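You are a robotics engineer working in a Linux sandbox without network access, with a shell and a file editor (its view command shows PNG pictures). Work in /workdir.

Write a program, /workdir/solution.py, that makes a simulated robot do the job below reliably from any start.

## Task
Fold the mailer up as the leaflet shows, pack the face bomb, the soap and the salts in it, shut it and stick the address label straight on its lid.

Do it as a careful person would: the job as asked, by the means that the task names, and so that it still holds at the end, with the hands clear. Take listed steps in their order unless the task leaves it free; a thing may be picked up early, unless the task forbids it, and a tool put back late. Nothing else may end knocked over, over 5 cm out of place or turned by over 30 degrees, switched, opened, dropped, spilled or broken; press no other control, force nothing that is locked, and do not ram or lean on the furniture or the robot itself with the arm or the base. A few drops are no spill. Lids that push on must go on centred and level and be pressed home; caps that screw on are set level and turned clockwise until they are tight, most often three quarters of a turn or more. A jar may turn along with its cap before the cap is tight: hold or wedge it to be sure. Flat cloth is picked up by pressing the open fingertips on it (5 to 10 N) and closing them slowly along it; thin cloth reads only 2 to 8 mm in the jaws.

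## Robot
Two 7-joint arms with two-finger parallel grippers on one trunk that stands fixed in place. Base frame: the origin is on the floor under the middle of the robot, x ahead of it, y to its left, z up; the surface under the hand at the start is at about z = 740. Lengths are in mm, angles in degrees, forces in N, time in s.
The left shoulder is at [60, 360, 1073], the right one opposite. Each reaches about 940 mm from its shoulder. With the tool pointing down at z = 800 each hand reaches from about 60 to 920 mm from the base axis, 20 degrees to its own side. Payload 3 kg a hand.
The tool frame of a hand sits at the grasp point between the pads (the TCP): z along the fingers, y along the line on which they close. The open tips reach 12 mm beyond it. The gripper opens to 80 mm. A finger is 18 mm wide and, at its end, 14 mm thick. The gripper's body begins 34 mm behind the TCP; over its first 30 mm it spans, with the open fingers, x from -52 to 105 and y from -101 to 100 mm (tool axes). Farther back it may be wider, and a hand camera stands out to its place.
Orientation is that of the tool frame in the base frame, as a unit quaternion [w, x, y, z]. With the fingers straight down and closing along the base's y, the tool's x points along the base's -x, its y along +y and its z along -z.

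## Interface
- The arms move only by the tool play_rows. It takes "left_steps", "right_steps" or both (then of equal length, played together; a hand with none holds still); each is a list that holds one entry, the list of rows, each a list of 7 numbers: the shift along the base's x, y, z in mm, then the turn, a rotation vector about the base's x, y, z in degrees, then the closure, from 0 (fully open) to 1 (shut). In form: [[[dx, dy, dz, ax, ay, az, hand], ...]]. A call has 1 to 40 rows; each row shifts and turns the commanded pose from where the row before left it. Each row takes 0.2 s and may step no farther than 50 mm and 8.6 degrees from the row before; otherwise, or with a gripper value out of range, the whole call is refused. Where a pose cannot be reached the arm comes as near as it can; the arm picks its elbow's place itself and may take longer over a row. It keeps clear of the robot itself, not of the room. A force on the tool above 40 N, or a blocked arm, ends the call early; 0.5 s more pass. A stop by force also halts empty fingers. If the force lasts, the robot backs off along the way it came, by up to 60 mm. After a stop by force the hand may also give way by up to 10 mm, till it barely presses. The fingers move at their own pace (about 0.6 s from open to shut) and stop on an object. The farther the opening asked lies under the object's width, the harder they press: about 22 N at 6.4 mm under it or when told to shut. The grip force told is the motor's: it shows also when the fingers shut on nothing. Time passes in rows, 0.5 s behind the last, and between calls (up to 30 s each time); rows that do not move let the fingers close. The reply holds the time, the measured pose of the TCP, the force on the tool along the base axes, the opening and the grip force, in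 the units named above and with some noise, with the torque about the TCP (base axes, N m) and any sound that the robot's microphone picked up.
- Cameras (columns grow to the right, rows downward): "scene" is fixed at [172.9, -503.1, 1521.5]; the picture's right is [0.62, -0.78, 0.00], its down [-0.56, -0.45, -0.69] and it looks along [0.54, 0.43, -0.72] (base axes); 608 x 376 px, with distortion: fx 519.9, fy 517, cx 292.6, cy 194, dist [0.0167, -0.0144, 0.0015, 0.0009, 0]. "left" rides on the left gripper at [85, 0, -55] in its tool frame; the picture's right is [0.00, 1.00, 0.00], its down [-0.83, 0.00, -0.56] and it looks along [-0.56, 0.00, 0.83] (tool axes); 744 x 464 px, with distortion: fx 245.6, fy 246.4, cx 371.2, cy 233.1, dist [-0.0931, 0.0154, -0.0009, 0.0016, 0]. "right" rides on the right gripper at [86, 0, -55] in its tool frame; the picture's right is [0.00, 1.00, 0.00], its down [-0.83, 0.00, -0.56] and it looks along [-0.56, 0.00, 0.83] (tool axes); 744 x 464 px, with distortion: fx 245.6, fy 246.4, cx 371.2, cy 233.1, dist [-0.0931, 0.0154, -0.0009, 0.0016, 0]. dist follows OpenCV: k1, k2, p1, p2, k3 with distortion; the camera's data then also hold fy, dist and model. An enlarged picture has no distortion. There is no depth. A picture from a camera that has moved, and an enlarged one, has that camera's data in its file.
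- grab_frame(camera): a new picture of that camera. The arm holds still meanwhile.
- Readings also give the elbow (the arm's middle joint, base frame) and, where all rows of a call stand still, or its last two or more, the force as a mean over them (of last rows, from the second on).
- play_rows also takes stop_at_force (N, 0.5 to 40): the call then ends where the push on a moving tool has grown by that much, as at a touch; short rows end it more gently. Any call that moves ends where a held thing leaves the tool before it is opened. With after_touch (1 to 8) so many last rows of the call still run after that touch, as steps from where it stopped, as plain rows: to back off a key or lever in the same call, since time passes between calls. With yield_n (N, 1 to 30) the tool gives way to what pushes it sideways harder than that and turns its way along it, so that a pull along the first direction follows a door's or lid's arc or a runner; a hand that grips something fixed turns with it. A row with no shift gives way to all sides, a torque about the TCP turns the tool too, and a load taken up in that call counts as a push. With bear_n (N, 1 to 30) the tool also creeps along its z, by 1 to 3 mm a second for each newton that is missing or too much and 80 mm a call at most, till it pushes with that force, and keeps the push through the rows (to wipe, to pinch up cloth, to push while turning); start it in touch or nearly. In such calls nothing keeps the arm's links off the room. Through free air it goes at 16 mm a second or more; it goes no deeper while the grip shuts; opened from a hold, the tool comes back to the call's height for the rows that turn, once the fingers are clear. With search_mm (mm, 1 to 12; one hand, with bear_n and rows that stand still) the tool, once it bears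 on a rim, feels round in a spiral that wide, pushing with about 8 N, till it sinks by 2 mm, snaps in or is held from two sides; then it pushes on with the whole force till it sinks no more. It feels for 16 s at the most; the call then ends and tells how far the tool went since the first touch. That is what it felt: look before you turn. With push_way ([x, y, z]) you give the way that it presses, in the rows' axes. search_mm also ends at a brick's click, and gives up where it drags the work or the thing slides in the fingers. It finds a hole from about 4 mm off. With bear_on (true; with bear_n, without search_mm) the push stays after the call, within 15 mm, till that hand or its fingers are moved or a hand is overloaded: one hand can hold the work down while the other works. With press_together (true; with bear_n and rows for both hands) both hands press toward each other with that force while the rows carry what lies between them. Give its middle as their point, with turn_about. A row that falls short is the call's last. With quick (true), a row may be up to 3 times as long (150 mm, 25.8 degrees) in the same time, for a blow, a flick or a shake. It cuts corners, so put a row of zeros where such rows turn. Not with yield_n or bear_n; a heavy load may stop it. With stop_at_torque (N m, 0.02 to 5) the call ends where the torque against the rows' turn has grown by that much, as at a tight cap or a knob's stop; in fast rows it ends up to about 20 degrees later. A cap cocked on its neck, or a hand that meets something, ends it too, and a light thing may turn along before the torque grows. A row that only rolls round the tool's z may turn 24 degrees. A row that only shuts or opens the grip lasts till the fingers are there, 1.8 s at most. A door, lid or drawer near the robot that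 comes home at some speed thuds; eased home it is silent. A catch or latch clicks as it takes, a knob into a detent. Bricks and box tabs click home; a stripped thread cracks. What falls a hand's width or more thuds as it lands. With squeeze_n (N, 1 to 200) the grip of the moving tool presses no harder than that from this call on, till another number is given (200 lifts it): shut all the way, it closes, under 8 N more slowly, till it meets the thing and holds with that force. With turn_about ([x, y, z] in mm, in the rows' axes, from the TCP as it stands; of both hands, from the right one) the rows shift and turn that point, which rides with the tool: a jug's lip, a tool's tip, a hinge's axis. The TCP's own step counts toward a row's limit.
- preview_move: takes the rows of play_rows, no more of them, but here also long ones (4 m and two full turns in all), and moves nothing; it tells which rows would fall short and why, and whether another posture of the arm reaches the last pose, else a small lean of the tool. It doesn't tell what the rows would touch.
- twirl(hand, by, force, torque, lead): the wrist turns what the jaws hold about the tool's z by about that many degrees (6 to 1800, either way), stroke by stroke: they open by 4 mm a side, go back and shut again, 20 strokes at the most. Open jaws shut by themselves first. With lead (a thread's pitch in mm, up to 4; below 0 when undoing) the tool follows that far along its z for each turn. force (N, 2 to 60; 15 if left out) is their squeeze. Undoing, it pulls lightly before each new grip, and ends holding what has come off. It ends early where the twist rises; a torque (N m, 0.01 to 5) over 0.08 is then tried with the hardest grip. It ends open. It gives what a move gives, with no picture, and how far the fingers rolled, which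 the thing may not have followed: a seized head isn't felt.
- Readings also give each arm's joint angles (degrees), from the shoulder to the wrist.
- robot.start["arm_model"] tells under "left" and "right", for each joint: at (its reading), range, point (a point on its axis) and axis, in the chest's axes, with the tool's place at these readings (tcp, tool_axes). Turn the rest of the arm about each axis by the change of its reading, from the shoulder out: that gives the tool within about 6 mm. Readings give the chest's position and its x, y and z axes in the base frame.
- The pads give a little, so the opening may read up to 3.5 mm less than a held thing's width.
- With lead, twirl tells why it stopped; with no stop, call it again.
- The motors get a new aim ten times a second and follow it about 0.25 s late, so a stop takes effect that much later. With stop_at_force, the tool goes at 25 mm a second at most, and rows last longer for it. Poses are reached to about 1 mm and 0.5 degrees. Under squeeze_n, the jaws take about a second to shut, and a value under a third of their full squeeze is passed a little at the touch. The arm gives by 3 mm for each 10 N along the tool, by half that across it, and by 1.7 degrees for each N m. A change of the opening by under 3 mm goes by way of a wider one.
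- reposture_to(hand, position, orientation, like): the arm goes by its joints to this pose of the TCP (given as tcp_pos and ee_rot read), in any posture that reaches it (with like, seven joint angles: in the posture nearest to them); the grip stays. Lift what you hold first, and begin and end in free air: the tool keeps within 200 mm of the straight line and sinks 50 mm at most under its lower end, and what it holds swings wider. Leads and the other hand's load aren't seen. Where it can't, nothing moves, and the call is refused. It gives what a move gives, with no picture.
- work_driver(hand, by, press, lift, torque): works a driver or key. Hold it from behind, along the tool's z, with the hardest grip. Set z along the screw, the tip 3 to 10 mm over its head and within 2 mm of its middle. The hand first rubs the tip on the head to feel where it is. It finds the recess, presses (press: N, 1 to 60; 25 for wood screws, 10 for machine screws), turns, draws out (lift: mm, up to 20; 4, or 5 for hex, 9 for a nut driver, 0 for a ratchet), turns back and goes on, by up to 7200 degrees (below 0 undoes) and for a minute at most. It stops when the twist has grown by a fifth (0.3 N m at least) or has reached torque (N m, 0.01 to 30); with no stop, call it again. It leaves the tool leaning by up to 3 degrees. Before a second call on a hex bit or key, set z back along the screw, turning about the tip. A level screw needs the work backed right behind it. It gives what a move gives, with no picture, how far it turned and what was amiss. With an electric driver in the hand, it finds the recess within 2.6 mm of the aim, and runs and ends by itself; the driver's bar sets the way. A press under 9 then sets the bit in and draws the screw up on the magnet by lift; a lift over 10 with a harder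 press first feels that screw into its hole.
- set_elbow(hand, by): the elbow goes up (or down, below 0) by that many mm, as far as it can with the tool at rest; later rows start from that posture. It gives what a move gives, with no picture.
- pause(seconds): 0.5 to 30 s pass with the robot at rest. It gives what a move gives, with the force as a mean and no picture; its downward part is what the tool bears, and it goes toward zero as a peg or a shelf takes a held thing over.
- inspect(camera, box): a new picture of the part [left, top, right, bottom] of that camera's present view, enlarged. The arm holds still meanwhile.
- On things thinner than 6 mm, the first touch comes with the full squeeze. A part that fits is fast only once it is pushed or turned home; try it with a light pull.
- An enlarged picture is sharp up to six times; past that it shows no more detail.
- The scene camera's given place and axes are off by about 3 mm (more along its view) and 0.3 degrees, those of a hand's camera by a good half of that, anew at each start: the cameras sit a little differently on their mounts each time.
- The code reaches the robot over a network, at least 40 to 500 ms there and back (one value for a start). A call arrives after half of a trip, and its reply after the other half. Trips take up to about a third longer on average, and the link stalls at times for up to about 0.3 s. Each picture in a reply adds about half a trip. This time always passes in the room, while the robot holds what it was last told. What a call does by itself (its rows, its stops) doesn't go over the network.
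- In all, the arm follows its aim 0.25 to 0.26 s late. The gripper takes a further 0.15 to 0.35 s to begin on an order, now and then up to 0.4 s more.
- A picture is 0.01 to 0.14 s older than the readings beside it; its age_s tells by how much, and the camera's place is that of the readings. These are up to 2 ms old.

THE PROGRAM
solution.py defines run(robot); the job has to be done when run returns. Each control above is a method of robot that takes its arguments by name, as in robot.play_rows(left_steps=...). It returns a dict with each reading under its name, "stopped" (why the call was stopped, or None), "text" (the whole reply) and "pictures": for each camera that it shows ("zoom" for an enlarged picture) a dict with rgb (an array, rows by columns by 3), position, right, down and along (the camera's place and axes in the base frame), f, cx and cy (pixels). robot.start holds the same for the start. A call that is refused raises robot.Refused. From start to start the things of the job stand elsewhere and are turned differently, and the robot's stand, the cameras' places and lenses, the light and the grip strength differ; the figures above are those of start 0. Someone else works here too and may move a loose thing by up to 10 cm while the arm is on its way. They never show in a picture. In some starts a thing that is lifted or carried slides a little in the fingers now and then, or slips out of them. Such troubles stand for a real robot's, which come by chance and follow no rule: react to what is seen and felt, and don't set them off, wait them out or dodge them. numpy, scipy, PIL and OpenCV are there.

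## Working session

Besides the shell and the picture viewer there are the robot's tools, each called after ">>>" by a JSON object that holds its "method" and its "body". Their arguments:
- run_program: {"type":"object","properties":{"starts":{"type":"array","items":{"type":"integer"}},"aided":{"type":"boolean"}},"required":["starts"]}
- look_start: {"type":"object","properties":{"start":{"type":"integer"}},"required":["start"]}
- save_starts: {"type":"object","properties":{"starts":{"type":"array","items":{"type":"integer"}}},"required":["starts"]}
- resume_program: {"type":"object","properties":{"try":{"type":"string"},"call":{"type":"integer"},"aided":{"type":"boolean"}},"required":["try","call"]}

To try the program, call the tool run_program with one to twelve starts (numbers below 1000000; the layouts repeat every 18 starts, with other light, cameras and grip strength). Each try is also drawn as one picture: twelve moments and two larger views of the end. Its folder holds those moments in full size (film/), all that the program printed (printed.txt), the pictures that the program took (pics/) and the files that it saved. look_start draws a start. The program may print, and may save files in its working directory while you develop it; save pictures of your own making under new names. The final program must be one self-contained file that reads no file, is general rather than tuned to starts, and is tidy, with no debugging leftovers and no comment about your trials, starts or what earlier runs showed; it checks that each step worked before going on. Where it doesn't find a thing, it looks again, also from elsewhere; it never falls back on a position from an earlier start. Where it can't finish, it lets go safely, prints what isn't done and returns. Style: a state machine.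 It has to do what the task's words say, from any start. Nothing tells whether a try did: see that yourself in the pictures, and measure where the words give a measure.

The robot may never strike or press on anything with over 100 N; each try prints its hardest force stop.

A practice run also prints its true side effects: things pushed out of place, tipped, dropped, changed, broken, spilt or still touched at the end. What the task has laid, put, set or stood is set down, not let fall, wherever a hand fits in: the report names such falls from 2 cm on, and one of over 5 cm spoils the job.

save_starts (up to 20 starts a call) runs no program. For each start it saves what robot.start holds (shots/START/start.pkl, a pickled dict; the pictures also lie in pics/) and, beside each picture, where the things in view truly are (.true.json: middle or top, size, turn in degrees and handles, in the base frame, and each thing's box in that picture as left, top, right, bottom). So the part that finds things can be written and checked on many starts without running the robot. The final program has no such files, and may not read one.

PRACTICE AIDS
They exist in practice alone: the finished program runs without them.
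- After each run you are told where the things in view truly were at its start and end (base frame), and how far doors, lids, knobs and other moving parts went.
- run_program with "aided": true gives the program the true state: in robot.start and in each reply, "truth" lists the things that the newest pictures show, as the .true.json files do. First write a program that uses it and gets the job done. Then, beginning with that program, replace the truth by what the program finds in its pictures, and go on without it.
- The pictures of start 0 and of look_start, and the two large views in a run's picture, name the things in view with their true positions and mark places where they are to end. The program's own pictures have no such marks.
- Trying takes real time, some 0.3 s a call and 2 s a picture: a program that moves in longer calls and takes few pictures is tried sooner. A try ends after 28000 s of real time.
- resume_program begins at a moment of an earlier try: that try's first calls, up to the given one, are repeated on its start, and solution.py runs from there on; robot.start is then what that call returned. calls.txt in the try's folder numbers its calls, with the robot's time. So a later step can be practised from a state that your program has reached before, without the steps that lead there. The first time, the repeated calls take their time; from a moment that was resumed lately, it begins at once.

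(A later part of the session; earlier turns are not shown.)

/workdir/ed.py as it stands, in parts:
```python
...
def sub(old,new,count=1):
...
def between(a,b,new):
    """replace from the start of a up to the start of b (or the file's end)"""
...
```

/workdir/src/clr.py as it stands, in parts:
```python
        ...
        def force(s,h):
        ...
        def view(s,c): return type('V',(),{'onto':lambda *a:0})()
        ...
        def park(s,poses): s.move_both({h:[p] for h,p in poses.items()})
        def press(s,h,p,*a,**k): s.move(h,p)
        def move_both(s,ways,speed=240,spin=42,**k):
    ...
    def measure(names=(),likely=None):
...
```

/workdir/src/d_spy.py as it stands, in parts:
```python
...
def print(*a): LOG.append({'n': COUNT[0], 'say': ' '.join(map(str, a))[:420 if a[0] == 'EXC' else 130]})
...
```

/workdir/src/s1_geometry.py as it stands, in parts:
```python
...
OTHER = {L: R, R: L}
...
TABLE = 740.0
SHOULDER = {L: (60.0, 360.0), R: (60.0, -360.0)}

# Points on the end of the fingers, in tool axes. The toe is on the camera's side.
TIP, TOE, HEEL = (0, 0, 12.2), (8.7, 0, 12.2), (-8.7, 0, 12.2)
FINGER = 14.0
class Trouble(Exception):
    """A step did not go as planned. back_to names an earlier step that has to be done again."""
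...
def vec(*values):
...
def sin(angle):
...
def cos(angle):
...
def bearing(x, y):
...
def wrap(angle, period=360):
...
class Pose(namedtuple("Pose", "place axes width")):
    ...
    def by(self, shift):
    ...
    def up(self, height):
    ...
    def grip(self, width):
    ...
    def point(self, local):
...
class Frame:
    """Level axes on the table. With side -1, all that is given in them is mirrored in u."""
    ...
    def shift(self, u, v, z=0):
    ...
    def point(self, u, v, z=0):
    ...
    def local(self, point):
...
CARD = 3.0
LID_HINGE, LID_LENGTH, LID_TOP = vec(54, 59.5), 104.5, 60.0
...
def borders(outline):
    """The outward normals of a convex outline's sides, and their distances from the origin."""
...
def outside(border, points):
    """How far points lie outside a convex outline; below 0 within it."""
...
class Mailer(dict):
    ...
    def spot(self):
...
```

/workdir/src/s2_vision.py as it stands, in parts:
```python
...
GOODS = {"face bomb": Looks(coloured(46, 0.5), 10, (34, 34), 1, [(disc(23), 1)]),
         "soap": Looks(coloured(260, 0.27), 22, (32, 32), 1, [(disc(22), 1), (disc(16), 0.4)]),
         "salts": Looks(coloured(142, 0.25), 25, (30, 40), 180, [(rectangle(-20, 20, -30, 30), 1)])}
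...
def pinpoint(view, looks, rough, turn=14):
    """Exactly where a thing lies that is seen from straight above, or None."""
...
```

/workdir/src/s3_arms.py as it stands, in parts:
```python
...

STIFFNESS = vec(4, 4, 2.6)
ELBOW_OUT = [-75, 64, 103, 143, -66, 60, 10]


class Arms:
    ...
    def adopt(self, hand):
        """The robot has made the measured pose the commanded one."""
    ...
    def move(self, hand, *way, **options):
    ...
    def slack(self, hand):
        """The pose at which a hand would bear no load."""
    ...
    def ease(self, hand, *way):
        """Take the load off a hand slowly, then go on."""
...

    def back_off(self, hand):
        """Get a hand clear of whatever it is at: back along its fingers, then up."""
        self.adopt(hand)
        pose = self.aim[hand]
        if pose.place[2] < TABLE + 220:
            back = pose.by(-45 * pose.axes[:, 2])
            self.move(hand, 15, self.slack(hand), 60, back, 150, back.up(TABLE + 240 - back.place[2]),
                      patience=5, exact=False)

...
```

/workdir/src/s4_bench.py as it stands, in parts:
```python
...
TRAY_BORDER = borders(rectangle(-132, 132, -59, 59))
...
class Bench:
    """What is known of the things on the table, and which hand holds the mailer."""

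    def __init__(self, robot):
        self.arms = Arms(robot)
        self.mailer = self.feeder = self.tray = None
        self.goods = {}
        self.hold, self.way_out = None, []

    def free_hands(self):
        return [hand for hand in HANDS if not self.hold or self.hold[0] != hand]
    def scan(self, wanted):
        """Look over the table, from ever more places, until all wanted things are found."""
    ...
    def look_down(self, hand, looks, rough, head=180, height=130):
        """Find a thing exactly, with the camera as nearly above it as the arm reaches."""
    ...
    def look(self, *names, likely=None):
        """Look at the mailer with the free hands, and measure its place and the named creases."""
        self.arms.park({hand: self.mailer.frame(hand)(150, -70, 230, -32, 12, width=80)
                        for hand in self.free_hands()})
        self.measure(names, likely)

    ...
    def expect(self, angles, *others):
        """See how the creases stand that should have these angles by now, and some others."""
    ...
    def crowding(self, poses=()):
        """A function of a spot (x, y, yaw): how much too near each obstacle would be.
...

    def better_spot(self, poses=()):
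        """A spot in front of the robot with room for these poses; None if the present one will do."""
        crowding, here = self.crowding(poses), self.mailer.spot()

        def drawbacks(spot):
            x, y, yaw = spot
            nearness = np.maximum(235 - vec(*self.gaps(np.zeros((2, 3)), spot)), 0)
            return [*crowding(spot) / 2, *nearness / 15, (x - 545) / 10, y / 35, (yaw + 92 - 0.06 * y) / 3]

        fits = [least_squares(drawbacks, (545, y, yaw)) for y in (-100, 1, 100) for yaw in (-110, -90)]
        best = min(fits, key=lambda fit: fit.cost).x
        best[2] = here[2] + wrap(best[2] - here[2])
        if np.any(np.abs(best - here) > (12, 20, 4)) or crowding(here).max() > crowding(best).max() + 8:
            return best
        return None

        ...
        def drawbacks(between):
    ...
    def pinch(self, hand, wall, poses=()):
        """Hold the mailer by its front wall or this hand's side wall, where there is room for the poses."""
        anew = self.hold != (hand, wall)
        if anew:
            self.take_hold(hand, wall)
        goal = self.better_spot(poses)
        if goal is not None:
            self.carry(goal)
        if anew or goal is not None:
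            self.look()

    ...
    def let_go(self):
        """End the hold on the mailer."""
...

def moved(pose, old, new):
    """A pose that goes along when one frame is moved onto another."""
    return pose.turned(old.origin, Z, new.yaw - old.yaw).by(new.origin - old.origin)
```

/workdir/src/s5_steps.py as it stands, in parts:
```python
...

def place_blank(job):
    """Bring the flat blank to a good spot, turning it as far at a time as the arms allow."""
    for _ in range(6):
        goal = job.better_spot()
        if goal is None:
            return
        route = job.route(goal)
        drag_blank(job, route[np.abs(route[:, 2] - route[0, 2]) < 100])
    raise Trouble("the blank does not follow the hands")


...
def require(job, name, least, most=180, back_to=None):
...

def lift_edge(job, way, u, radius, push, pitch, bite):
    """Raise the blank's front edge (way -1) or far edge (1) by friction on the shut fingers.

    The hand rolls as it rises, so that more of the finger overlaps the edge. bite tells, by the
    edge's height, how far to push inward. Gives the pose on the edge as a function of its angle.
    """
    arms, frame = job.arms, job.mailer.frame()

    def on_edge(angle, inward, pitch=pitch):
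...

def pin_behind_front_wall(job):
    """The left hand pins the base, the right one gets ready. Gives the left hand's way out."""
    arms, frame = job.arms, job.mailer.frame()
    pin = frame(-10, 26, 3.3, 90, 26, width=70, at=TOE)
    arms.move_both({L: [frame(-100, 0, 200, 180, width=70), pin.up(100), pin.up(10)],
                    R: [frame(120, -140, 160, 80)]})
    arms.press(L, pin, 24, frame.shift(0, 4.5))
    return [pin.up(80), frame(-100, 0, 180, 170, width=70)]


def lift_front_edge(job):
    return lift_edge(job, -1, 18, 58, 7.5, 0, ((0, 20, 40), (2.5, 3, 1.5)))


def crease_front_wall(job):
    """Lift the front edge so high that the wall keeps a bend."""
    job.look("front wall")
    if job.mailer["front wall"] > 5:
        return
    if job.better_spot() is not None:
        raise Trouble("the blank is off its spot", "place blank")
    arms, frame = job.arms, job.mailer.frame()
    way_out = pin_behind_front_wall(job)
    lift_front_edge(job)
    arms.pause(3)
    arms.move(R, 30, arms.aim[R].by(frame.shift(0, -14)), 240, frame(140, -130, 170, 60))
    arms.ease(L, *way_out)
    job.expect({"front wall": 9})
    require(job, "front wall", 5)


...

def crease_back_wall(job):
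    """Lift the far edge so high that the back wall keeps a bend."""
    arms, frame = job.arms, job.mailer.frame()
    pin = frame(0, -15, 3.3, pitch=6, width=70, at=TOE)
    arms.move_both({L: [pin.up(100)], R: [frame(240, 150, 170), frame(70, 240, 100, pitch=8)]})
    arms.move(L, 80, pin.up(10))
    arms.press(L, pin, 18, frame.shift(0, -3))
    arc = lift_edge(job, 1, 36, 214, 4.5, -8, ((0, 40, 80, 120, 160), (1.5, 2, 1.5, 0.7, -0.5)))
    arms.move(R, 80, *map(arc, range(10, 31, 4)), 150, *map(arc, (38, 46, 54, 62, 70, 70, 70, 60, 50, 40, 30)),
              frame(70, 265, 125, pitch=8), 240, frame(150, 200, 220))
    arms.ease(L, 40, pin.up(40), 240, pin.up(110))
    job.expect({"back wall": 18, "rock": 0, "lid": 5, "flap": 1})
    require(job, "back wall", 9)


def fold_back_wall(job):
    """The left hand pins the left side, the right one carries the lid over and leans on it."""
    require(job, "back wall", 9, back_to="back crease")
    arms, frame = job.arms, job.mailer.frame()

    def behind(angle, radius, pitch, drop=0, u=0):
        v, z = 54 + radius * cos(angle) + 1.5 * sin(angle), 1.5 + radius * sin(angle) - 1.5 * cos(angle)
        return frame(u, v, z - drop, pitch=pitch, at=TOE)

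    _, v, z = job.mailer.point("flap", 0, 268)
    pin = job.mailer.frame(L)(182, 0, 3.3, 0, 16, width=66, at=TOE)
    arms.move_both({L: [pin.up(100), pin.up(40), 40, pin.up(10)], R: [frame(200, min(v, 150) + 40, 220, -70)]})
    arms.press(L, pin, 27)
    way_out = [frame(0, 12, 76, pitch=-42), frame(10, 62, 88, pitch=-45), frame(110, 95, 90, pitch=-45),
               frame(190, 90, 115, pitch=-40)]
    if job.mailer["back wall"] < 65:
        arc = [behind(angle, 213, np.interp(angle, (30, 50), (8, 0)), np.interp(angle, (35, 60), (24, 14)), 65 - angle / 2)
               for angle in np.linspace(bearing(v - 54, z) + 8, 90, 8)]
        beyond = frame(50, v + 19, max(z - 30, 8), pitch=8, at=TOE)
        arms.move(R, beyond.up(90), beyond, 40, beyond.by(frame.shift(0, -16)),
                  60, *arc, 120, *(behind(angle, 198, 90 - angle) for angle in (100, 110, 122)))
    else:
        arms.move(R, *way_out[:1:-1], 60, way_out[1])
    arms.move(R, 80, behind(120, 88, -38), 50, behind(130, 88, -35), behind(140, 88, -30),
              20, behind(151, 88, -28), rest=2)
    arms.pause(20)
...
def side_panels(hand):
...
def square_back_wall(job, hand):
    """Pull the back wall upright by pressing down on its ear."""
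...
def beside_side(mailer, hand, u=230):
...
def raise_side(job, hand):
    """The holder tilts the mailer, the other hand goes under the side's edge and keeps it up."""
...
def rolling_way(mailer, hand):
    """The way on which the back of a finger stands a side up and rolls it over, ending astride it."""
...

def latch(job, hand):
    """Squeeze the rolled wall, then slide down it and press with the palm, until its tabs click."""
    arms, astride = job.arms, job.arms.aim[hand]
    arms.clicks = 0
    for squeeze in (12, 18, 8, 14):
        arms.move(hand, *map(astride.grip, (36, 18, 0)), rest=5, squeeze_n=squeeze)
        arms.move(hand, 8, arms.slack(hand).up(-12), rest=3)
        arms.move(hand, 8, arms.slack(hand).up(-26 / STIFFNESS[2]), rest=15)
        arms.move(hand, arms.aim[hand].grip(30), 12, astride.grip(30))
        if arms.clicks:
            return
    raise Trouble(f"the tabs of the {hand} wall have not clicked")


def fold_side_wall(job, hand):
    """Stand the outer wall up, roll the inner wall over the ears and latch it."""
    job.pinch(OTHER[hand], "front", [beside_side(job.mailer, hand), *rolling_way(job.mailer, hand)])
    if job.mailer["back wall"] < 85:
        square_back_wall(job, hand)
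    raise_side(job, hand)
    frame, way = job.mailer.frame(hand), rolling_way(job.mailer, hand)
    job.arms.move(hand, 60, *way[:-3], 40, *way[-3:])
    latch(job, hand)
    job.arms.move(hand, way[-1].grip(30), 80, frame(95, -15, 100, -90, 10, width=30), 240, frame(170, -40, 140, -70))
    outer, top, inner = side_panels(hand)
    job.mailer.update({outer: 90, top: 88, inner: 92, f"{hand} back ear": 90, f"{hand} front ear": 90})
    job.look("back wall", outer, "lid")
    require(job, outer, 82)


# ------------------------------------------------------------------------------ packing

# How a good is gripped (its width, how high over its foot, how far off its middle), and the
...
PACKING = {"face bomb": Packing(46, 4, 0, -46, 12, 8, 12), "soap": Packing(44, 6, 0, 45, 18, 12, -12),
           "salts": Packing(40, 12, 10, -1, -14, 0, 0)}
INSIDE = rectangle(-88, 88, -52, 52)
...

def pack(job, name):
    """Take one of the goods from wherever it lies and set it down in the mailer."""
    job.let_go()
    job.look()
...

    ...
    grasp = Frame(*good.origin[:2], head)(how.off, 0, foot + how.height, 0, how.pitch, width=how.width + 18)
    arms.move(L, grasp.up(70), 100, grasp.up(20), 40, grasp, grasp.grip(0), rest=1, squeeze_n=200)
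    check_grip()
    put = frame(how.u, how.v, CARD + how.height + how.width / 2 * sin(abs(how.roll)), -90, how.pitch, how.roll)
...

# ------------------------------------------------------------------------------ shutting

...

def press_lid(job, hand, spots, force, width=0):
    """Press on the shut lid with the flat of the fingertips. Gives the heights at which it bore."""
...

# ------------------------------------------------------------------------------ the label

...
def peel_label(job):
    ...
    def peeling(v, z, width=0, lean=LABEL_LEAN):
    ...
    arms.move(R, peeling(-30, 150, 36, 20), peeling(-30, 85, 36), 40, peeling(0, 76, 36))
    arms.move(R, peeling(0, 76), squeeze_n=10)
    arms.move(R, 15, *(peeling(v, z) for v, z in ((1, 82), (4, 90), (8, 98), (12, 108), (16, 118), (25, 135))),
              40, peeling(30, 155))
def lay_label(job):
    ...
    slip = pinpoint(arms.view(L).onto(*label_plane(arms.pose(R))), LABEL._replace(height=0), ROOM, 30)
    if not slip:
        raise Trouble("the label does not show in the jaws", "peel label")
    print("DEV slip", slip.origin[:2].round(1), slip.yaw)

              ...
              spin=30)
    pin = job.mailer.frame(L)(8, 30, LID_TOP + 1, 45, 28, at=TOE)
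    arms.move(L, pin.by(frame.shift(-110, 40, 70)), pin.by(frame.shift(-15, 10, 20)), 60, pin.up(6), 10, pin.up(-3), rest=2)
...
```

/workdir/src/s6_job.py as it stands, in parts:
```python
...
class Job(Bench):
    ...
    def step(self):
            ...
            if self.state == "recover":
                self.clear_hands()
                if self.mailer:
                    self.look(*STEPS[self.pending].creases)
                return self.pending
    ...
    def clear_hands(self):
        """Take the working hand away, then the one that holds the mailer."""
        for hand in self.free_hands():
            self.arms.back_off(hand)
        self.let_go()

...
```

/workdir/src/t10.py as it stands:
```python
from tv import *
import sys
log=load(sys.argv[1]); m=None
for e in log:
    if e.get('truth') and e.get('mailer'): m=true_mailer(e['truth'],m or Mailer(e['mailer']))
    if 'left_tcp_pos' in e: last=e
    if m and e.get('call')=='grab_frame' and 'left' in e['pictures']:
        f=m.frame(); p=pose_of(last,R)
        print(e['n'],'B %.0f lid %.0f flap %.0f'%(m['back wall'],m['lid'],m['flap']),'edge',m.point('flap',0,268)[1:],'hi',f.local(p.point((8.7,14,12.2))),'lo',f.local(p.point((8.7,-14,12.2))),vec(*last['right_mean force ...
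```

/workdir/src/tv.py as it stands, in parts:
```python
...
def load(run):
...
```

```bash
cd /workdir; cat src/clr.py; cat src/t8.py
```

```text
"""dry run over layouts: clearance of hands and mailer to feeder and tray"""
from t8 import *
import t8
G=t8.__dict__; TRAY_OUTLINE=rectangle(-131,131,-58,58); AT={}
def dense(pose): return np.vstack(hand_parts(pose))
def gap(thing,outline,top,pts):
    q=thing.local(pts); return np.maximum(outside(borders(outline),q),q[:,2]-top).min()
def run(n,until=None,jit=0):
    T=layout(n); st=['']; W={}; info=[]
    lab=T['address label']; feeder=Frame(*lab['centre'][:2],lab['yaw']); pan=T['soap']; tray=Frame(*pan['centre'][:2],pan['yaw']+90)
    def note(what,pts):
        for k,v in(('fd',gap(feeder,FEEDER_OUTLINE,75,pts)),('lb',max(gap(feeder,LABEL_OUTLINE,76,pts[pts[:,2]>TABLE+60]) if pts[:,2].max()>TABLE+60 else 99,-9)),('tr',min(gap(tray,TRAY_OUTLINE,11,pts),gap(tray,rectangle(-115,115,-23,23),28,pts))),('far',865-(pts[:,0]-0.25*(pts[:,2]-TABLE)).max())):
            key=(st[0],what+'/'+k)
            if v<W.get(key,99) and k=='fd': q=feeder.local(pts); AT[key]=job.mailer.frame().local(pts[np.maximum(outside(borders(FEEDER_OUTLINE),q),q[:,2]-75).argmin()])
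            W[key]=min(W.get(key,99),v)
    class A(Arms):
        def __init__(s): s.aim={h:ROOM(520,-200*SIDE[h],300,180) for h in HANDS}; s.robot=None
        clicks=property(lambda s:1,lambda s,v:None)
        def pose(s,h): return s.aim[h].grip(30 if st[0] in GOODS else 3)
        def force(s,h):
            if st[0]=='place blank': return 8*Z
            if st[0] in('left wall','right wall'): return job.mailer.frame(h).shift(4,0,5)
            return job.mailer.frame().shift(0,{'front wall':-7.5,'front crease':-7.5,'back crease':4.5}.get(st[0],0))
        def view(s,c): return type('V',(),{'onto':lambda *a:0})()
        def pause(s,t): pass
        def park(s,poses): s.move_both({h:[p] for h,p in poses.items()})
        def press(s,h,p,*a,**k): s.move(h,p)
        def move_both(s,ways,speed=240,spin=42,**k):
            rows={h:s.rows(h,[w for w in way if isinstance(w,Pose)],100,42) for h,way in ways.items()}
            for h,r in rows.items():
                for p in r:
                    if p.place[2]<TABLE+170 and not(st[0]=='peel label' or st[0] in GOODS and h==L): note(h[0].upper(),dense(p))
            s.aim.update({h:r[-1] for h,r in rows.items()}); return True
    old=G['Arms']; G['Arms']=lambda r:A(); job=Job(None); G['Arms']=old; G['pinpoint']=lambda v,l,r,*a:r; G['share_found']=lambda *a:1
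    def measure(names=(),likely=None):
        job.mailer.update(likely or {})
        note('M',rim_points(job.mailer)[0]); s=tuple(job.mailer.spot().round().astype(int).tolist())
        if s not in info: info.append(s)
    job.measure=measure; job.check_things=lambda *a:None
    m=T['mailer']; job.mailer=Mailer(x=m['centre'][0],y=m['centre'][1],yaw=m['yaw']); job.feeder=feeder; job.tray=tray
    job.goods={g:Frame(*T[g]['centre'][:2],T[g]['yaw']) for g in GOODS}
    if jit:
        r=np.random.default_rng(jit+n); job.feeder,job.tray=(Frame(*(vec(*f.origin[:2],f.yaw)+r.normal(0,(2.5,2.5,s)))) for f,s in((feeder,2),(tray,1)))
    def sweep(spots):
        for a,b in zip(spots,spots[1:]):
            for s in np.linspace(a,b,4): note('M',rim_points(job.mailer.changed(zip(SPOT,s)))[0])
    route=job.route
    def r2(*a):
        s=route(*a)
        if st[0]!='place blank': sweep(s)
        return s
    job.route=r2
    bn=G.setdefault('bn0',G['drag_blank'])
    def b2(j,r): sweep(r); bn(j,r)
    G['drag_blank']=b2
    st[0]='start'; measure()
    for s in list(STEPS)[1:]:
        st[0]=s
        try: STEPS[s].action(job,*STEPS[s].arguments)
        except Exception as e:
            if s!='lay label': info.append('ERR %s %r'%(s,e))
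        if s==until: break
    return '%d %s  %s'%(n,' '.join(map(str,info[1:]))[:200].replace(', ',','),'; '.join('%s %s=%.0f%s'%(*k,v,AT.get(k,'')) for k,v in W.items() if v<min(LIM,W.get(('start',k[1]),99)-1)))
LIM=8
if __name__=='__main__':
    from multiprocessing import Pool
    from functools import partial
    a=sys.argv[1:]; until=next((x[1:] for x in a if x[0]=='='),None); jit=next((int(x[1:]) for x in a if x[0]=='j'),0)
    print('\n'.join(Pool().map(partial(run,until=until,jit=jit),[int(x) for x in a if x.isdigit()] or range(18))))
import pickle,glob,sys,json
for f in sorted(glob.glob('/workdir/src/s[0-9]*.py')): exec(open(f).read())
np.set_printoptions(precision=0,suppress=True,linewidth=170)
def state(run,name):
    d=glob.glob('/workdir/runs/%03d_start%s'%(int(run.split('_')[0]),run.split('_')[1]))[0]
    e=[e for e in pickle.load(open(d+'/S.pkl','rb'))['states'] if e['state']==name][0]
    j=Job.__new__(Job); j.__dict__.update(eval(e['job'])); return j
def layout(n):
    T={}
    for f in glob.glob('/workdir/shots/%d/pics/*.true.json'%n):
        d=json.load(open(f))
        for t in (d if isinstance(d,list) else d['things']): T[t['name']]=t
    return T
if __name__=='__main__':
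    j=state('69_100','right ears'); print(j.feeder.origin,j.feeder.yaw,j.tray.origin,j.tray.yaw,j.mailer.spot())
    T=layout(10); print({k:(v.get('centre'),v.get('yaw'),v.get('size')) for k,v in T.items() if not k.startswith('mailer ')})
```

```bash
cd /workdir/src; cat tv.py | head -40; python3 t10.py 73_103; cd ..; ./lg 73_103 0 1000 | tail -32
```

```text
"""dev helpers for vision tests"""
import pickle,glob,time
for f in('s1_geometry','s2_vision'): exec(open('/workdir/src/%s.py'%f).read())
np.set_printoptions(precision=1,suppress=True,linewidth=170)
exec(open('/workdir/src/d_truth.py').read())
def pose_of(r,h):
    q=r[h+'_ee_rot']; return Pose(vec(*r[h+'_tcp_pos']),Rotation.from_quat([*q[1:],q[0]]).as_matrix(),r[h+'_width'])
def draw(view,m,reach=3,sc=1.5):
    im=cv2.resize(view.picture['rgb'][...,::-1],None,fx=sc,fy=sc,interpolation=cv2.INTER_CUBIC)
    hid=cv2.resize(view.hidden,None,fx=sc,fy=sc)>.5; im[hid]=im[hid]*.7+vec(60,0,0)
    e=find_edges(view,m,reach); P=view.project(rim_points(m)[0][e.rim]+e.offset)
    for p,ok in zip(P,e.found): cv2.circle(im,tuple(np.int32(((p+.5)*sc-.5)*16)),20,(0,255,0) if ok else (255,0,0),-1,cv2.LINE_AA,4)
    return im
def sheet(ims,cols,name='/workdir/pics/m.png'):
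    h=max(i.shape[0] for i in ims); w=max(i.shape[1] for i in ims); out=np.zeros((h*-(-len(ims)//cols),w*cols,3),np.uint8)
    for k,i in enumerate(ims): out[k//cols*h:k//cols*h+i.shape[0],k%cols*w:k%cols*w+i.shape[1]]=i
    cv2.imwrite(name,out)
def load(run):
    d=sorted(glob.glob('/workdir/runs/'+(f'{int(run):03d}_*' if '_' not in str(run) else '%03d_start%s'%(int(run.split('_')[0]),run.split('_')[1]))))[0]
    return pickle.load(open(d+'/S.pkl','rb'))['log']
def views_of(log,mounts=True):
    """call number -> (camera, view, entry)"""
    out={}
    for e in log:
        if 'left_tcp_pos' in e: last=e
        if e.get('call') in('grab_frame','inspect'):
            for c,p in e['pictures'].items():
                out[e['n']]=(c,lambda p=p,c=c,e=e,last=last:View(dict(p,rgb=cv2.imdecode(np.frombuffer(p['rgb'],np.uint8),1)),e['mounts'].get(c,np.zeros(6)).copy()*mounts,[pose_of(last,h) for h in HANDS]),e)
    return out
def things(log,upto=1e9):
    return {t['name']:t for e in log if e['n']<=upto for t in e.get('truth') or []}
113 B 6 lid 6 flap 1 edge [264.4  39. ] hi [ 35.8 265.3  38.8] lo [ 61.6 267.   28.1] [-1.7  4.5  0.5]
116 B 8 lid 8 flap 2 edge [260.9  53.8] hi [ 35.4 261.6  53.7] lo [ 61.2 263.3  43. ] [-0.7  4.6  0.6]
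119 B 10 lid 10 flap 3 edge [256.6  67.6] hi [ 35.4 257.4  67.6] lo [ 61.2 259.1  56.9] [1.5 4.1 1. ]
122 B 12 lid 12 flap 4 edge [252.6  78.1] hi [ 33.9 252.8  81.8] lo [ 59.7 254.6  71.1] [0.1 4.9 1.1]
125 B 14 lid 13 flap 4 edge [247.7  89.2] hi [ 34.2 248.2  93.3] lo [ 60.  249.8  82.6] [0.7 2.1 0.2]
128 B 16 lid 15 flap 5 edge [240.6 102.5] hi [ 33.5 241.2 107.1] lo [ 59.3 242.8  96.4] [0.4 2.8 0.8]
131 B 19 lid 21 flap 6 edge [224.5 125. ] hi [ 32.8 224.2 132.9] lo [ 58.5 225.8 122.2] [1.2 2.8 0.7]
134 B 22 lid 28 flap 6 edge [203.1 146.6] hi [ 32.5 202.9 154.8] lo [ 58.3 204.6 144. ] [-1.8  1.8  0.9]
101 run:1521 L(501,31,230)w80 R(449,-265,230)w80
102 rial L(1,-4,104)w70 R(68,239,103) F=85 feL=-5 feR=-5
103 rial L(1,-7,14)w70
104 ress L(1,-6,3.9)(0,-0,7)w70
105 ress L(1,-6,3.7)(-2,-4,16)w70
107 ress L(1,-6,3.7)(1,-2,17)w70
108 edge R(47,282,3.3)
109 edge R(49,278,2.6)(-1,5,-0)
110 edge R(50,277,23)(-0,6,0) B=4 lid=4
111 rial L(2,-6,3.7)(-0,-5,18)w70 R(50,275,35)(-2,5,0)
114 rial R(51,271,50)(-1,5,1) B=8 lid=8
117 rial R(50,267,63)(2,4,1) flap=3
120 rial R(49,262,78)(0,5,1) B=12 lid=12
123 rial R(49,258,89)(1,2,0)
126 rial R(48,251,103)(0,3,1) B=16 lid=15
129 rial R(47,234,129)(1,3,1) B=19 lid=21
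132 rial R(47,212,151) B=22 lid=28
```

```bash
cd /workdir; cat > /tmp/e1.py <<'EOF'
from ed import *
between('def lift_edge(','def pin_behind_front_wall','''# How an edge is lifted: its side of the base, where it is touched, its distance from the crease, the
# push, the hand's pitch, the rise up to which the hand rolls, and how far it goes inward, by the rise.
Lift = namedtuple("Lift", "way u radius push pitch rolled bite")
FRONT_EDGE = Lift(-1, 18, 58, 7.5, 0, 13, ((0, 20, 40), (2.5, 3, 1.5)))
FAR_EDGE = Lift(1, 30, 214, 4.5, -8, 38, ((0, 40, 80, 120, 160, 200), (1.5, 2, 1.5, 1.5, 2, 4)))


def lift_edge(job, lift, first=0):
    """Raise an edge of the blank from its first angle, by friction on the shut fingers.

    The hand rolls as it rises, so that more of the finger overlaps the edge. Gives the pose on
    the edge as a function of its angle.
    """
    arms, frame = job.arms, job.mailer.frame()
    way, u, radius, push, pitch, rolled, bite = lift
    height = radius * sin(first)

    def on_edge(angle, inward, pitch=pitch):
        v = 54 + (radius - inward) * cos(angle) + 1.5 * sin(angle)
        z = 1.5 + (radius - inward * min(1, angle / 30)) * sin(angle) - 1.5 * cos(angle)
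        head = np.interp(z - height, (12, rolled + 13), (-83, -90))
        roll = np.interp(min(z - height, rolled), (0, 13, 24, 46), (0, 23, 30, 40))
        return frame(u, way * v, z + 0.5, way * head, -pitch, way * roll, at=(8.7, way * FINGER, 12.2 - min(height, 20)))

    start, inward, outward = on_edge(first, -5 - first / 2), 1.5, frame.shift(0, way)
    arms.move(R, start.up(50), start.up(6), 20, start.up(3), 4, start.up(1.5), rest=2)
    lag = arms.lag(R)[2]
    arms.move(R, 4, start.up(lag), on_edge(first, inward).up(lag), rest=2)
    while (force := arms.force(R) @ outward) < push - 1.5:
        inward += (push - force) / 3
        if inward > 10:
            raise Trouble("the fingers do not meet the blank's edge")
        arms.move(R, 4, on_edge(first, inward).up(lag), rest=2)

    def arc(angle, *lean):
        pose = on_edge(angle, np.interp(radius * sin(angle) - height, *bite), *lean)
        return pose.by(outward * (force / 3 - inward)).up(lag)

    heights = height + vec(2, 4, 7, 10, 13, 16, 20, 23, 26)
    arms.move(R, 40, *map(arc, np.degrees(np.arcsin(heights / radius))), rest=2)
    if arms.force(R) @ outward < 1.5:
        raise Trouble("the blank's edge has slipped off the fingers")
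    return arc


''')
between('def lift_front_edge','def crease_front_wall','')
sub('lift_front_edge(job)','lift_edge(job, FRONT_EDGE)',2)
between('def crease_back_wall','def fold_back_wall','''def far_edge_angle(mailer):
    _, v, z = mailer.point("flap", 0, 268)
    return max(bearing(v - 54, z - CARD / 2), 0)


def crease_back_wall(job):
    """Lift the far edge so high that the back wall keeps a bend."""
    arms, frame, first = job.arms, job.mailer.frame(), far_edge_angle(job.mailer)
    if first > 16:
        return
    pin = frame(0, -15, 3.3, pitch=6, width=70, at=TOE)
    arms.move_both({L: [pin.up(100)], R: [frame(240, 150, 170), frame(70, 240, 120, pitch=8)]})
    arms.move(L, 80, pin.up(10))
    arms.press(L, pin, 18, frame.shift(0, -3))
    arc = lift_edge(job, FAR_EDGE, first)
    arms.move(R, 80, *map(arc, np.arange(first + 9, 33, 3)), 150, *map(arc, (38, 46, 54, 62, 70, 70, 70, 60, 50, 40)),
              frame(70, 255, 140, pitch=8), 240, frame(150, 200, 220))
    arms.ease(L, 40, pin.up(40), 240, pin.up(110))
    job.expect({"back wall": 18, "rock": 0, "lid": 5, "flap": 1})
    if far_edge_angle(job.mailer) <= 16:
        raise Trouble("the far edge has slipped off the fingers")


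''')
sub('''    require(job, "back wall", 9, back_to="back crease")
''','''    if far_edge_angle(job.mailer) <= 16:
        raise Trouble("the far edge lies too low", "back crease")
''')
sub('np.linspace(bearing(v - 54, z) + 8, 90, 8)','np.linspace(far_edge_angle(job.mailer) + 8, 90, 8)')
sub('''            return [*crowding(spot) / 2, *nearness / 15, (x - 545) / 10, y / 35, (yaw + 92 - 0.06 * y) / 3]''',
'''            stretch = max(np.linalg.norm(Frame(*spot).point(44, 273)[:2] - SHOULDER[R]) - 822, 0)
            return [*crowding(spot) / 2, *nearness / 15, stretch / 2 * (self.mailer["back wall"] < 45),
                    (x - 545) / 10, y / 35, (yaw + 92 - 0.06 * y) / 3]''')
sub('for _ in range(6):\n        goal = job.better_spot()','for _ in range(8):\n        goal = job.better_spot()')
EOF
python3 /tmp/e1.py 2>&1 || PYTHONPATH=. python3 /tmp/e1.py; ./lg 72_102 0 1000 | tail -22; ./log 71 s | cut -c1-1500
```

```text
160 run:1521 L(566,-39,24)w60 R(478,-179,35)(0,0,7)w3
161 atch L(-93,6,24)(3,-0,1)w21 R(60,-55,35)(-2,0,6)w3 M(-3,1,0) F=86 B=76 lid=3 feL=89 beL=89 oL=89 tL=92 iL=70 feR=88 beR=87
162 atch L(-93,7,20)(-1,-2,18)w20 M(-3,1,0) tL=84 iL=80
163 atch L(-93,7,17)(-2,0,18)w19 M(-3,1,0) tL=81 iL=87
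164 atch L(-93,5,24)w30 M(-2,1,0) iL=78
165 atch L(-95,6,24)w9 tL=70 iL=110
166 atch L(-95,7,22)(-6,-3,19)w9 R(62,-55,34)(3,-0,5)w3 tL=80 iL=100 click, click
168 atch L(-94,5,24)w30 iL=98
>> 071_start100
|survey@0 |place blank@15 [20 JOLT r r6]  ;|front crease@26 F=1 ;F=10 ;|front wall@50 F=85 feL=-6 feR=-6 ;|back crease@75 B=8? rock=0? lid=4? flap=0? ;!90 back crease: the back wall stands at 8 degrees |recover@90 B=8? rock=0? lid=4? flap=0? ;|back crease@93 [102 JOLT l r7] !106 back crease: the blank's edge has slipped off the fingers |recover@106 B=8? rock=0? lid=6? flap=1? ;|back crease@111 !121 back crease: the blank's edge has slipped off the fingers |recover@121 B=7? rock=0? lid=6? flap=1? ;|back crease@126 [135 JOLT l r8] !139 back crease: the blank's edge has slipped off the fingers |recover@139 B=8? rock=0? lid=5? flap=1? ;|back crease@144 !154 back crease: the blank's edge has slipped off the fingers |give up@154 !154 Not done: back crease, back wall, right ears, left ears, left wall, right wall, open lid, face bomb, soap, salts, left wing, right t=340 cpu=37
>> 071_start102
|survey@0 |place blank@15  ; ; ;|front crease@46 F=1 ;[65 JOLT l r3] F=8 ;|front wall@72 F=86 feL=-9 feR=-9 ;|back crease@97 B=20? rock=0? lid=3? flap=0? (-4,1,-0);|back wall@111 B=86? rock=0? lid=6 flap=-0 beL=-10? beR=-11 ;|right ears@125  ;B=76 beR=89? feR=90 lid=5 ;|left ears@139  ; ;B=76 beL=91? feL=89 lid=3 ;|left wall@160 B=89 lid=3 ;oL=39 tL=11 iL=5 ;!191 left wall: the tabs of the left wall have not clicked |recover@191 [192 JOLT l r10] [195 stopped in row 4 (right hand): limit at 55 N] [197 stopped in row 3 (left hand): limit at 43 N] [200 stopped in row 3 (left hand): limit at 41 N] !200 recover: stopped in row 3 (left hand): the force on the tool passed its limit at 41 N |recover@200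 [201 stopped in row 6 (right hand): limit at 53 N] [204 stopped in row 3 (left hand): limit at 50 N] [207 stopped in row 3 (right hand): limit at 55 N] [210 stopped in row 3 (right hand): limit at 48 N] !210 recover: stopped in row 3 (right hand): the force on the tool passed its limit at 48 N |recover@210 [211 stopped in row 8 (right hand): limit at 45 N] [214 stopped in row 3 (left hand): limit at 44 N] [217 stopped in row 3 (left hand): limit at 45 N] [220 stopped in row 3 (right hand): limit at 45 N] !220 recover: stopped in row 3 (right hand): the force on the tool passed its limit at 45 N |recover@220 B=83? lid=4 oL=111(true 90) tL=17(true 76) iL=4(true 103) ;|left wall@226 [227 right : row 3 (row 3: the arm would meet the robot's body; short by 45.0 mm and] !227 left wall: the 
>> 071_start103
|survey@0 |place blank@15 [20 JOLT l r4]  ; ; ;|front crease@45 F=-0 ;F=9 ;|front wall@68 [71 JOLT l r4] [93 JOLT l r4] F=84 feL=-4 feR=-4 ;|back crease@101 B=3? rock=0? lid=5? flap=1? ;!115 back crease: the back wall stands at 3 degrees |recover@115 B=3? rock=0? lid=5? flap=0? ;|back crease@119 !129 back crease: the blank's edge has slipped off the fingers |recover@129 B=3? rock=0? lid=6? flap=1? ;|back crease@135 [144 JOLT l r13] !148 back crease: the blank's edge has slipped off the fingers |recover@148 B=3? rock=0? lid=6? flap=1? ;|back crease@154 !164 back crease: the blank's edge has slipped off the fingers |recover@164 B=4? rock=0? lid=6? flap=1? ;|back crease@170 !178 back crease: the blank's edge has slipped off the fingers |give up@178 !178 Not done: back crease, back wall, right ears, left ears, left wall, right wall, open lid, face bomb, soap, salts, left wing, right t=376 cpu=40
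>> 071_start109
|survey@0 |place blank@15 [26 JOLT r r2]  ; ; ; ;|front crease@62 F=-0 ;F=9 ;|front wall@85 F=87 feL=-10 feR=-11 ;|back crease@109 [115 right : row 1 (row 1: the arm is stretched; short by 5.0 mm and 0.0 degrees)] !115 back crease: the right hand cannot reach |recover@115 [116 left : row 13 (row 13: the arm would meet the other arm; short by 19.0 mm and 0] B=0? rock=0? lid=-0? flap=1? ;|back crease@121 [129 right : row 1 (row 1: the arm is stretched; short by 8.0 mm and 1.0 degrees)] !129 back crease: the right hand cannot reach |recover@129 [130 left : row 13 (row 13: the arm would meet the other arm; short by 28.0 mm and 0] B=0? rock=0? lid=-0? flap=1? ;|back crease@136 [143 right : row 1 (row 1: the arm is stretched; short by 11.0 mm and 1.0 degrees)] !143 back crease: the right hand cannot reach |recover@143 B=0? rock=0? lid=-0? flap=1? ;|back crease@150 [158 right : row 1 (row 1: the arm is stretched; short by 10.0 mm and 1.0 degrees)] !158 back crease: the right hand cannot reach |recover@158 [159 left : row 13 (row 13: the arm would meet the other arm; short by 10.0 mm and 0] B=0? rock=0? lid=-0? flap=1? ;|back crease@165 [171 right : row 1 (row 1: the arm is stretched; short by 10.0 mm and 1.0 degrees)] !171 back crease: the right hand cannot reach |give up@171 !171 Not done: back crease, back wall, right ears, left ears, left wall, right wall, open lid, face bomb, soap, salts, left wing, right [172 left : row 13 (row 13: the arm would meet the other arm; short by 16.
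```

```bash
cd /workdir; cat > /tmp/e2.py <<'EOF'
from ed import *
between('def latch(','# ------------------------------------------------------------------------------ packing','''def latch(job, hand):
    """Squeeze the rolled wall and bear down on it until its tabs click."""
    arms, astride = job.arms, job.arms.aim[hand]
    arms.clicks = 0
    for squeeze in (18, 22, 14, 18):
        arms.move(hand, *map(astride.grip, (36, 18, 0)), rest=5, squeeze_n=squeeze)
        for _ in range(3):
            arms.move(hand, 8, arms.aim[hand].up((arms.force(hand)[2] - 26) / STIFFNESS[2]), rest=6)
        arms.move(hand, arms.aim[hand].grip(30), 12, astride.grip(30), squeeze_n=FULL_SQUEEZE)
        if arms.clicks:
            return
    raise Trouble(f"the tabs of the {hand} wall have not clicked")


def fold_side_wall(job, hand):
    """Stand the outer wall up, roll the inner wall over the ears and latch it."""
    arms, panels = job.arms, side_panels(hand)
    job.pinch(OTHER[hand], "front", [beside_side(job.mailer, hand), *rolling_way(job.mailer, hand)])
    if sum(job.mailer[name] for name in panels) < 90:
        if job.mailer["back wall"] < 85:
            square_back_wall(job, hand)
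        raise_side(job, hand)
    frame, way = job.mailer.frame(hand), rolling_way(job.mailer, hand)
    arms.move(hand, 60, *way[:-3], 40, *way[-3:])
    job.mailer.update(dict.fromkeys([*panels, f"{hand} back ear", f"{hand} front ear"], 90))
    latch(job, hand)
    arms.move(hand, way[-1].grip(30), 80, frame(95, -15, 100, -90, 10, width=30), 240, frame(170, -40, 140, -70))
    job.look("back wall", panels[0], "lid")
    require(job, panels[0], 82)


''')
sub('squeeze_n=200)\n        self.hold','squeeze_n=FULL_SQUEEZE)\n        self.hold')
sub('STIFFNESS = vec(4, 4, 2.6)\n','STIFFNESS = vec(4, 4, 2.6)\nFULL_SQUEEZE = 200\n')
between('    def back_off(','    def park(','''    def back_off(self, hand, keep_grip):
        """Get a hand clear of whatever it is at: back along its fingers, then up."""
        self.adopt(hand)
        if self.reading[f"{hand}_finger_force"] > 5 and self.pose(hand).width > 1.5 and not keep_grip:
            self.move(hand, self.aim[hand].grip(min(self.pose(hand).width + 16, 80)), patience=5)
        pose = self.aim[hand]
        if pose.place[2] < TABLE + 220:
            back = pose.by(-45 * pose.axes[:, 2])
            self.move(hand, 15, self.slack(hand), 60, back, 150, back.up(TABLE + 240 - back.place[2]),
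                      patience=5, exact=False)

''')
sub('''        self.hold, self.way_out = None, []
''','''        self.hold, self.way_out = None, []
        self.laden, self.taken_at = None, None
''')
sub('"""What is known of the things on the table, and which hand holds the mailer."""','"""What is known of the things on the table, which hand holds the mailer and which carries a thing."""')
sub('''        self.arms.park({hand: self.mailer.frame(hand)(150, -70, 230, -32, 12, width=80)
''','''        self.arms.park({hand: self.mailer.frame(hand)(150, -70, 230, -32, 12, width=0 if hand == self.laden else 80)
''')
sub('''

def moved(pose''','''
    def pick(self, hand, squeeze=FULL_SQUEEZE):
        self.laden, self.taken_at = hand, self.arms.aim[hand].grip(0)
        self.arms.move(hand, self.taken_at, rest=1, squeeze_n=squeeze)

    def set_down(self, pose):
        """Lower the carried thing toward a pose until it bears, and open the jaws a little."""
        arms, hand = self.arms, self.laden
        arms.move(hand, 15, pose.up(-2), stop_at_force=3)
        self.laden = None
        arms.move(hand, arms.aim[hand].grip(arms.pose(hand).width + 8), rest=1)

    def put_back(self):
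        """Return the carried thing to where it was taken."""
        if hand := self.laden:
            self.arms.move(hand, self.taken_at.up(120), 80, self.taken_at.up(35))
            self.set_down(self.taken_at)
            self.arms.back_off(hand, False)


def moved(pose''')
between('def pack(','# ------------------------------------------------------------------------------ shutting','''def find_good(job, name):
    """Where one of the goods lies now, with the left hand above it."""
    good = job.look_down(L, GOODS[name], job.goods[name])
    if not good:
        job.goods.update(job.scan({name: GOODS[name]})[0])
        raise Trouble(f"the {name} has moved")
    job.goods[name] = good
    return good


def pack(job, name):
    """Take one of the goods from wherever it lies and set it down in the mailer."""
    def check_grip():
        if not 15 < arms.pose(L).width < how.width + 4:
            raise Trouble(f"the {name} is not in the jaws")

    job.let_go()
    job.put_back()
    job.look()
    arms, frame, how = job.arms, job.mailer.frame(), PACKING[name]
    arms.move(R, frame(280, -40, 200, -25, width=80))
    good = find_good(job, name)
    if outside(borders(INSIDE), frame.local(good.origin)) < 0:
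        return
    head = 180 if GOODS[name].period == 1 else 160 + wrap(good.yaw - 70, 180)
    foot = 4 if outside(TRAY_BORDER, job.tray.local(good.origin)) < 0 else 0
    grasp = Frame(*good.origin[:2], head)(how.off, 0, foot + how.height, 0, how.pitch, width=how.width + 18)
    arms.move(L, grasp.up(70), 100, grasp.up(28))
    arms.move(L, 25, grasp, stop_at_force=4)
    if arms.aim[L].place[2] > grasp.place[2] + 5:
        raise Trouble(f"the fingers do not get round the {name}")
    job.pick(L)
    check_grip()
    arms.move(L, 60, job.taken_at.up(20), 200, job.taken_at.up(80), frame(-160, -20, 90, -90, how.pitch))
    check_grip()
    job.measure()
    frame = job.mailer.frame()
    put = frame(how.u, how.v, CARD + how.height + how.width / 2 * sin(abs(how.roll)), -90, how.pitch, how.roll)
    arms.move(L, 200, frame(how.u / 2, -10, 90, -90, how.pitch),
              100, frame(0.8 * how.u, how.v, 60, -90, how.pitch, how.roll), 60, put.up(14))
    check_grip()
    job.set_down(put)
    free = arms.aim[L]
    arms.move(L, 40, free.by(frame.shift(-how.u / 10, -2, 22)),
              100, frame(0.6 * how.u, -10, 80, -90, how.pitch, width=free.width), 240, frame(-20, -20, 170, width=80))
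    job.goods[name] = Frame(*frame.point(how.u, how.v + how.off)[:2], frame.yaw)
    if not pinpoint(arms.view(L), GOODS[name], job.goods[name]):
        raise Trouble(f"the {name} does not show in the mailer")


''')
sub('''    arms.move(R, peeling(0, 76), squeeze_n=10)
''','''    job.pick(R, 10)
''')
sub('''            self.arms.back_off(hand)
''','''            self.arms.back_off(hand, hand == self.laden)
''')
sub('''                self.clear_hands()
                return "stopped"''','''                self.clear_hands()
                self.put_back()
                return "stopped"''')
sub('''    if not slip:
        raise Trouble''','''    if not slip:
        job.laden = None
        raise Trouble''')
sub('''    pin = job.mailer.frame(L)(8, 30''','''    job.laden = None
    pin = job.mailer.frame(L)(8, 30''')
between('def press_lid(','# ------------------------------------------------------------------------------ the label','''def press_lid(job, hand, spots, force, width):
    """Press on the shut lid with the flat of the fingertips."""
    arms, frame = job.arms, job.mailer.frame(hand)
    for u, v in spots:
        pose = frame(u, v, LID_TOP, width=width)
        arms.move(hand, pose.up(22))
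        arms.move(hand, 25, pose.up(2), 10, pose.up(-12), stop_at_force=force)
        arms.move(hand, *[arms.aim[hand].up(-1)] * 3, 80, pose.up(22))


''')
EOF
PYTHONPATH=. python3 /tmp/e2.py; ./mk; cd src; OMP_NUM_THREADS=1 python3 clr.py | grep -v DEV | cut -c1-230
```

```text
0 (545,-89,-97)  
1 (563,108,238) (530,57,267) (528,77,267) (543,75,272) (530,54,266) (544,58,271)  right wall R/lb=5
2 (544,-125,-100) (539,-110,-99)  
3 (545,-36,-94)  
4 (545,-21,-93)  
5 (546,-97,-98)  back crease R/fd=6[189. 260.  66.]
6 (545,-97,-98)  
7 (544,-63,-96) (517,-56,-107) (538,-32,-96)  left ears L/tr=8; right wall R/fd=7[352.   9.  82.]; right wall R/lb=6
8 (547,19,-100) (548,32,-105) (521,-14,-102) (546,11,-91)  right wall R/lb=7
9 (545,0,-92) (539,1,-95)  
10 (543,-22,-93) (506,-22,-98) (536,13,-95) (545,-12,-93)  
11 (585,74,204) (545,0,268) (541,-8,266)  place blank M/tr=2; right wall R/lb=4
12 (545,-128,-100) (532,-127,-105) (546,-104,-98)  back crease R/fd=4[189. 243.  76.]; left ears L/tr=8
13 (545,-127,-100) (541,-118,-102)  
14 (604,-70,187) (550,-119,261)  
15 (546,6,248) (545,0,268) (528,13,261) (541,25,269)  right wall R/fd=7[352.   9.  82.]; right wall R/lb=6
16 (601,33,188) (545,0,268)  
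17 (545,-27,-94)  
```

```bash
cd /workdir; cat > /tmp/e3.py <<'EOF'
from ed import *
between('def lift_edge(','    start, inward, outward = on_edge','''def edge_pose(frame, lift, first, angle, inward, pitch=None):
    """The right hand on an edge. It rolls as the edge rises, so that more of the finger overlaps it."""
    v = 54 + (lift.radius - inward) * cos(angle) + 1.5 * sin(angle)
    z = 1.5 + (lift.radius - inward * min(1, angle / 30)) * sin(angle) - 1.5 * cos(angle)
    way, height = lift.way, lift.radius * sin(first)
    head = np.interp(z - height, (12, lift.rolled + 13), (-83, -90))
    roll = np.interp(min(z - height, lift.rolled), (0, 13, 24, 46), (0, 23, 30, 40))
    return frame(lift.u, way * v, z + 0.5, way * head, -(pitch or lift.pitch), way * roll,
                 at=(8.7, way * FINGER, 12.2 - min(height, 20)))


def lift_edge(job, lift, first=0):
    """Raise an edge from its first angle by friction on the shut fingers. Gives the pose by the angle."""
    arms, frame = job.arms, job.mailer.frame()
    on_edge, height = partial(edge_pose, frame, lift, first), lift.radius * sin(first)
''')
sub('1.5, frame.shift(0, way)','1.5, frame.shift(0, lift.way)')
sub('< push - 1.5:\n        inward += (push - force)','< lift.push - 1.5:\n        inward += (lift.push - force)')
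sub('np.interp(radius * sin(angle) - height, *bite)','np.interp(lift.radius * sin(angle) - height, *lift.bite)')
sub('heights / radius','heights / lift.radius')
sub('''def place_blank(job):''','''def spot_for_blank(job):
    """A better spot for the flat blank, where its far edge can be lifted, or None."""
    return job.better_spot(R, [edge_pose(job.mailer.frame(), FAR_EDGE, 0, angle, 0) for angle in (0, 4, 11)])


def place_blank(job):''')
sub('goal = job.better_spot()','goal = spot_for_blank(job)')
sub('if job.better_spot() is not None','if spot_for_blank(job) is not None')
between('    def better_spot(','        def drawbacks(spot)','''    def better_spot(self, hand, poses):
        """A spot in front of the robot with room and reach for a hand's poses; None if this one will do."""
        crowding, here, frame = self.crowding(poses), self.mailer.spot(), self.mailer.frame()

        def stretch(spot):
            places = (moved(pose, frame, Frame(*spot)).place[:2] for pose in poses)
            return max([0, *(np.linalg.norm(place - SHOULDER[hand]) - REACH for place in places)])

''')
between('            stretch = max(np.linalg','        fits = ','''            return [*crowding(spot) / 2, *nearness / 15, stretch(spot) / 2,
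                    (x - 545) / 10, y / 35, (yaw + 92 - 0.06 * y) / 3]

''')
sub('''        if np.any(np.abs(best - here) > (12, 20, 4)) or crowding(here).max() > crowding(best).max() + 8:
            return best
        return None''','''        cramped = crowding(here).max() > crowding(best).max() + 8 or stretch(here) > stretch(best) + 8
        return best if cramped or np.any(np.abs(best - here) > (12, 20, 4)) else None''')
sub('self.better_spot(poses)','self.better_spot(OTHER[hand], poses)')
sub('SHOULDER = {L: (60.0, 360.0), R: (60.0, -360.0)}\n','SHOULDER = {L: (60.0, 360.0), R: (60.0, -360.0)}\nREACH = 826\n')
EOF
PYTHONPATH=. python3 /tmp/e3.py; ./mk; cd src; OMP_NUM_THREADS=1 python3 clr.py | grep -v DEV | cut -c1-230; python3 - <<'EOF'
from tv import *
log=load('71_109')
for e in log:
    if e['n'] in (115,129) and 'right_tcp_pos' in e:
        p=vec(*e['right_tcp_pos']); print(p, np.linalg.norm(p[:2]-SHOULDER[R]))
EOF
```

```text
0 (545,-89,-97)  
1 (542,107,236) (530,58,267) (528,77,267) (543,75,272) (530,54,266) (544,58,271)  right wall R/lb=5
2 (544,-125,-100) (539,-110,-99)  
3 (545,-36,-94)  
4 (545,-21,-93)  
5 (541,-95,-95)  
6 (545,-97,-98)  
7 (544,-63,-96) (517,-56,-107) (538,-32,-96)  left ears L/tr=8; right wall R/fd=7[352.   9.  82.]; right wall R/lb=6
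8 (547,19,-100) (548,32,-105) (521,-14,-102) (546,11,-91)  right wall R/lb=7
9 (544,-2,-92) (539,1,-95)  
10 (543,-22,-93) (506,-22,-98) (536,13,-95) (545,-12,-93)  
11 (585,72,204) (544,-2,268) (541,-8,266)  place blank M/tr=2; right wall R/lb=4
12 (548,-128,-98) (532,-127,-105) (545,-128,-100) (546,-104,-98)  left ears L/tr=8
13 (545,-127,-100) (541,-118,-102)  
14 (604,-70,187) (550,-119,261)  
15 (546,6,247) (544,-2,268) (528,13,261) (545,0,268) (541,25,269)  right wall R/fd=7[352.   9.  82.]; right wall R/lb=6
16 (601,33,188) (544,-2,268)  
17 (545,-27,-94)  
[796.2  23.3 829.5] 830.0056204628979
[795.6  24.8 834.2] 830.1676939028645
```

```bash
cd /workdir; sed -i 's/^REACH = 826/REACH = 820/' src/s1_geometry.py; ./mk
```

```text
(no output)
```

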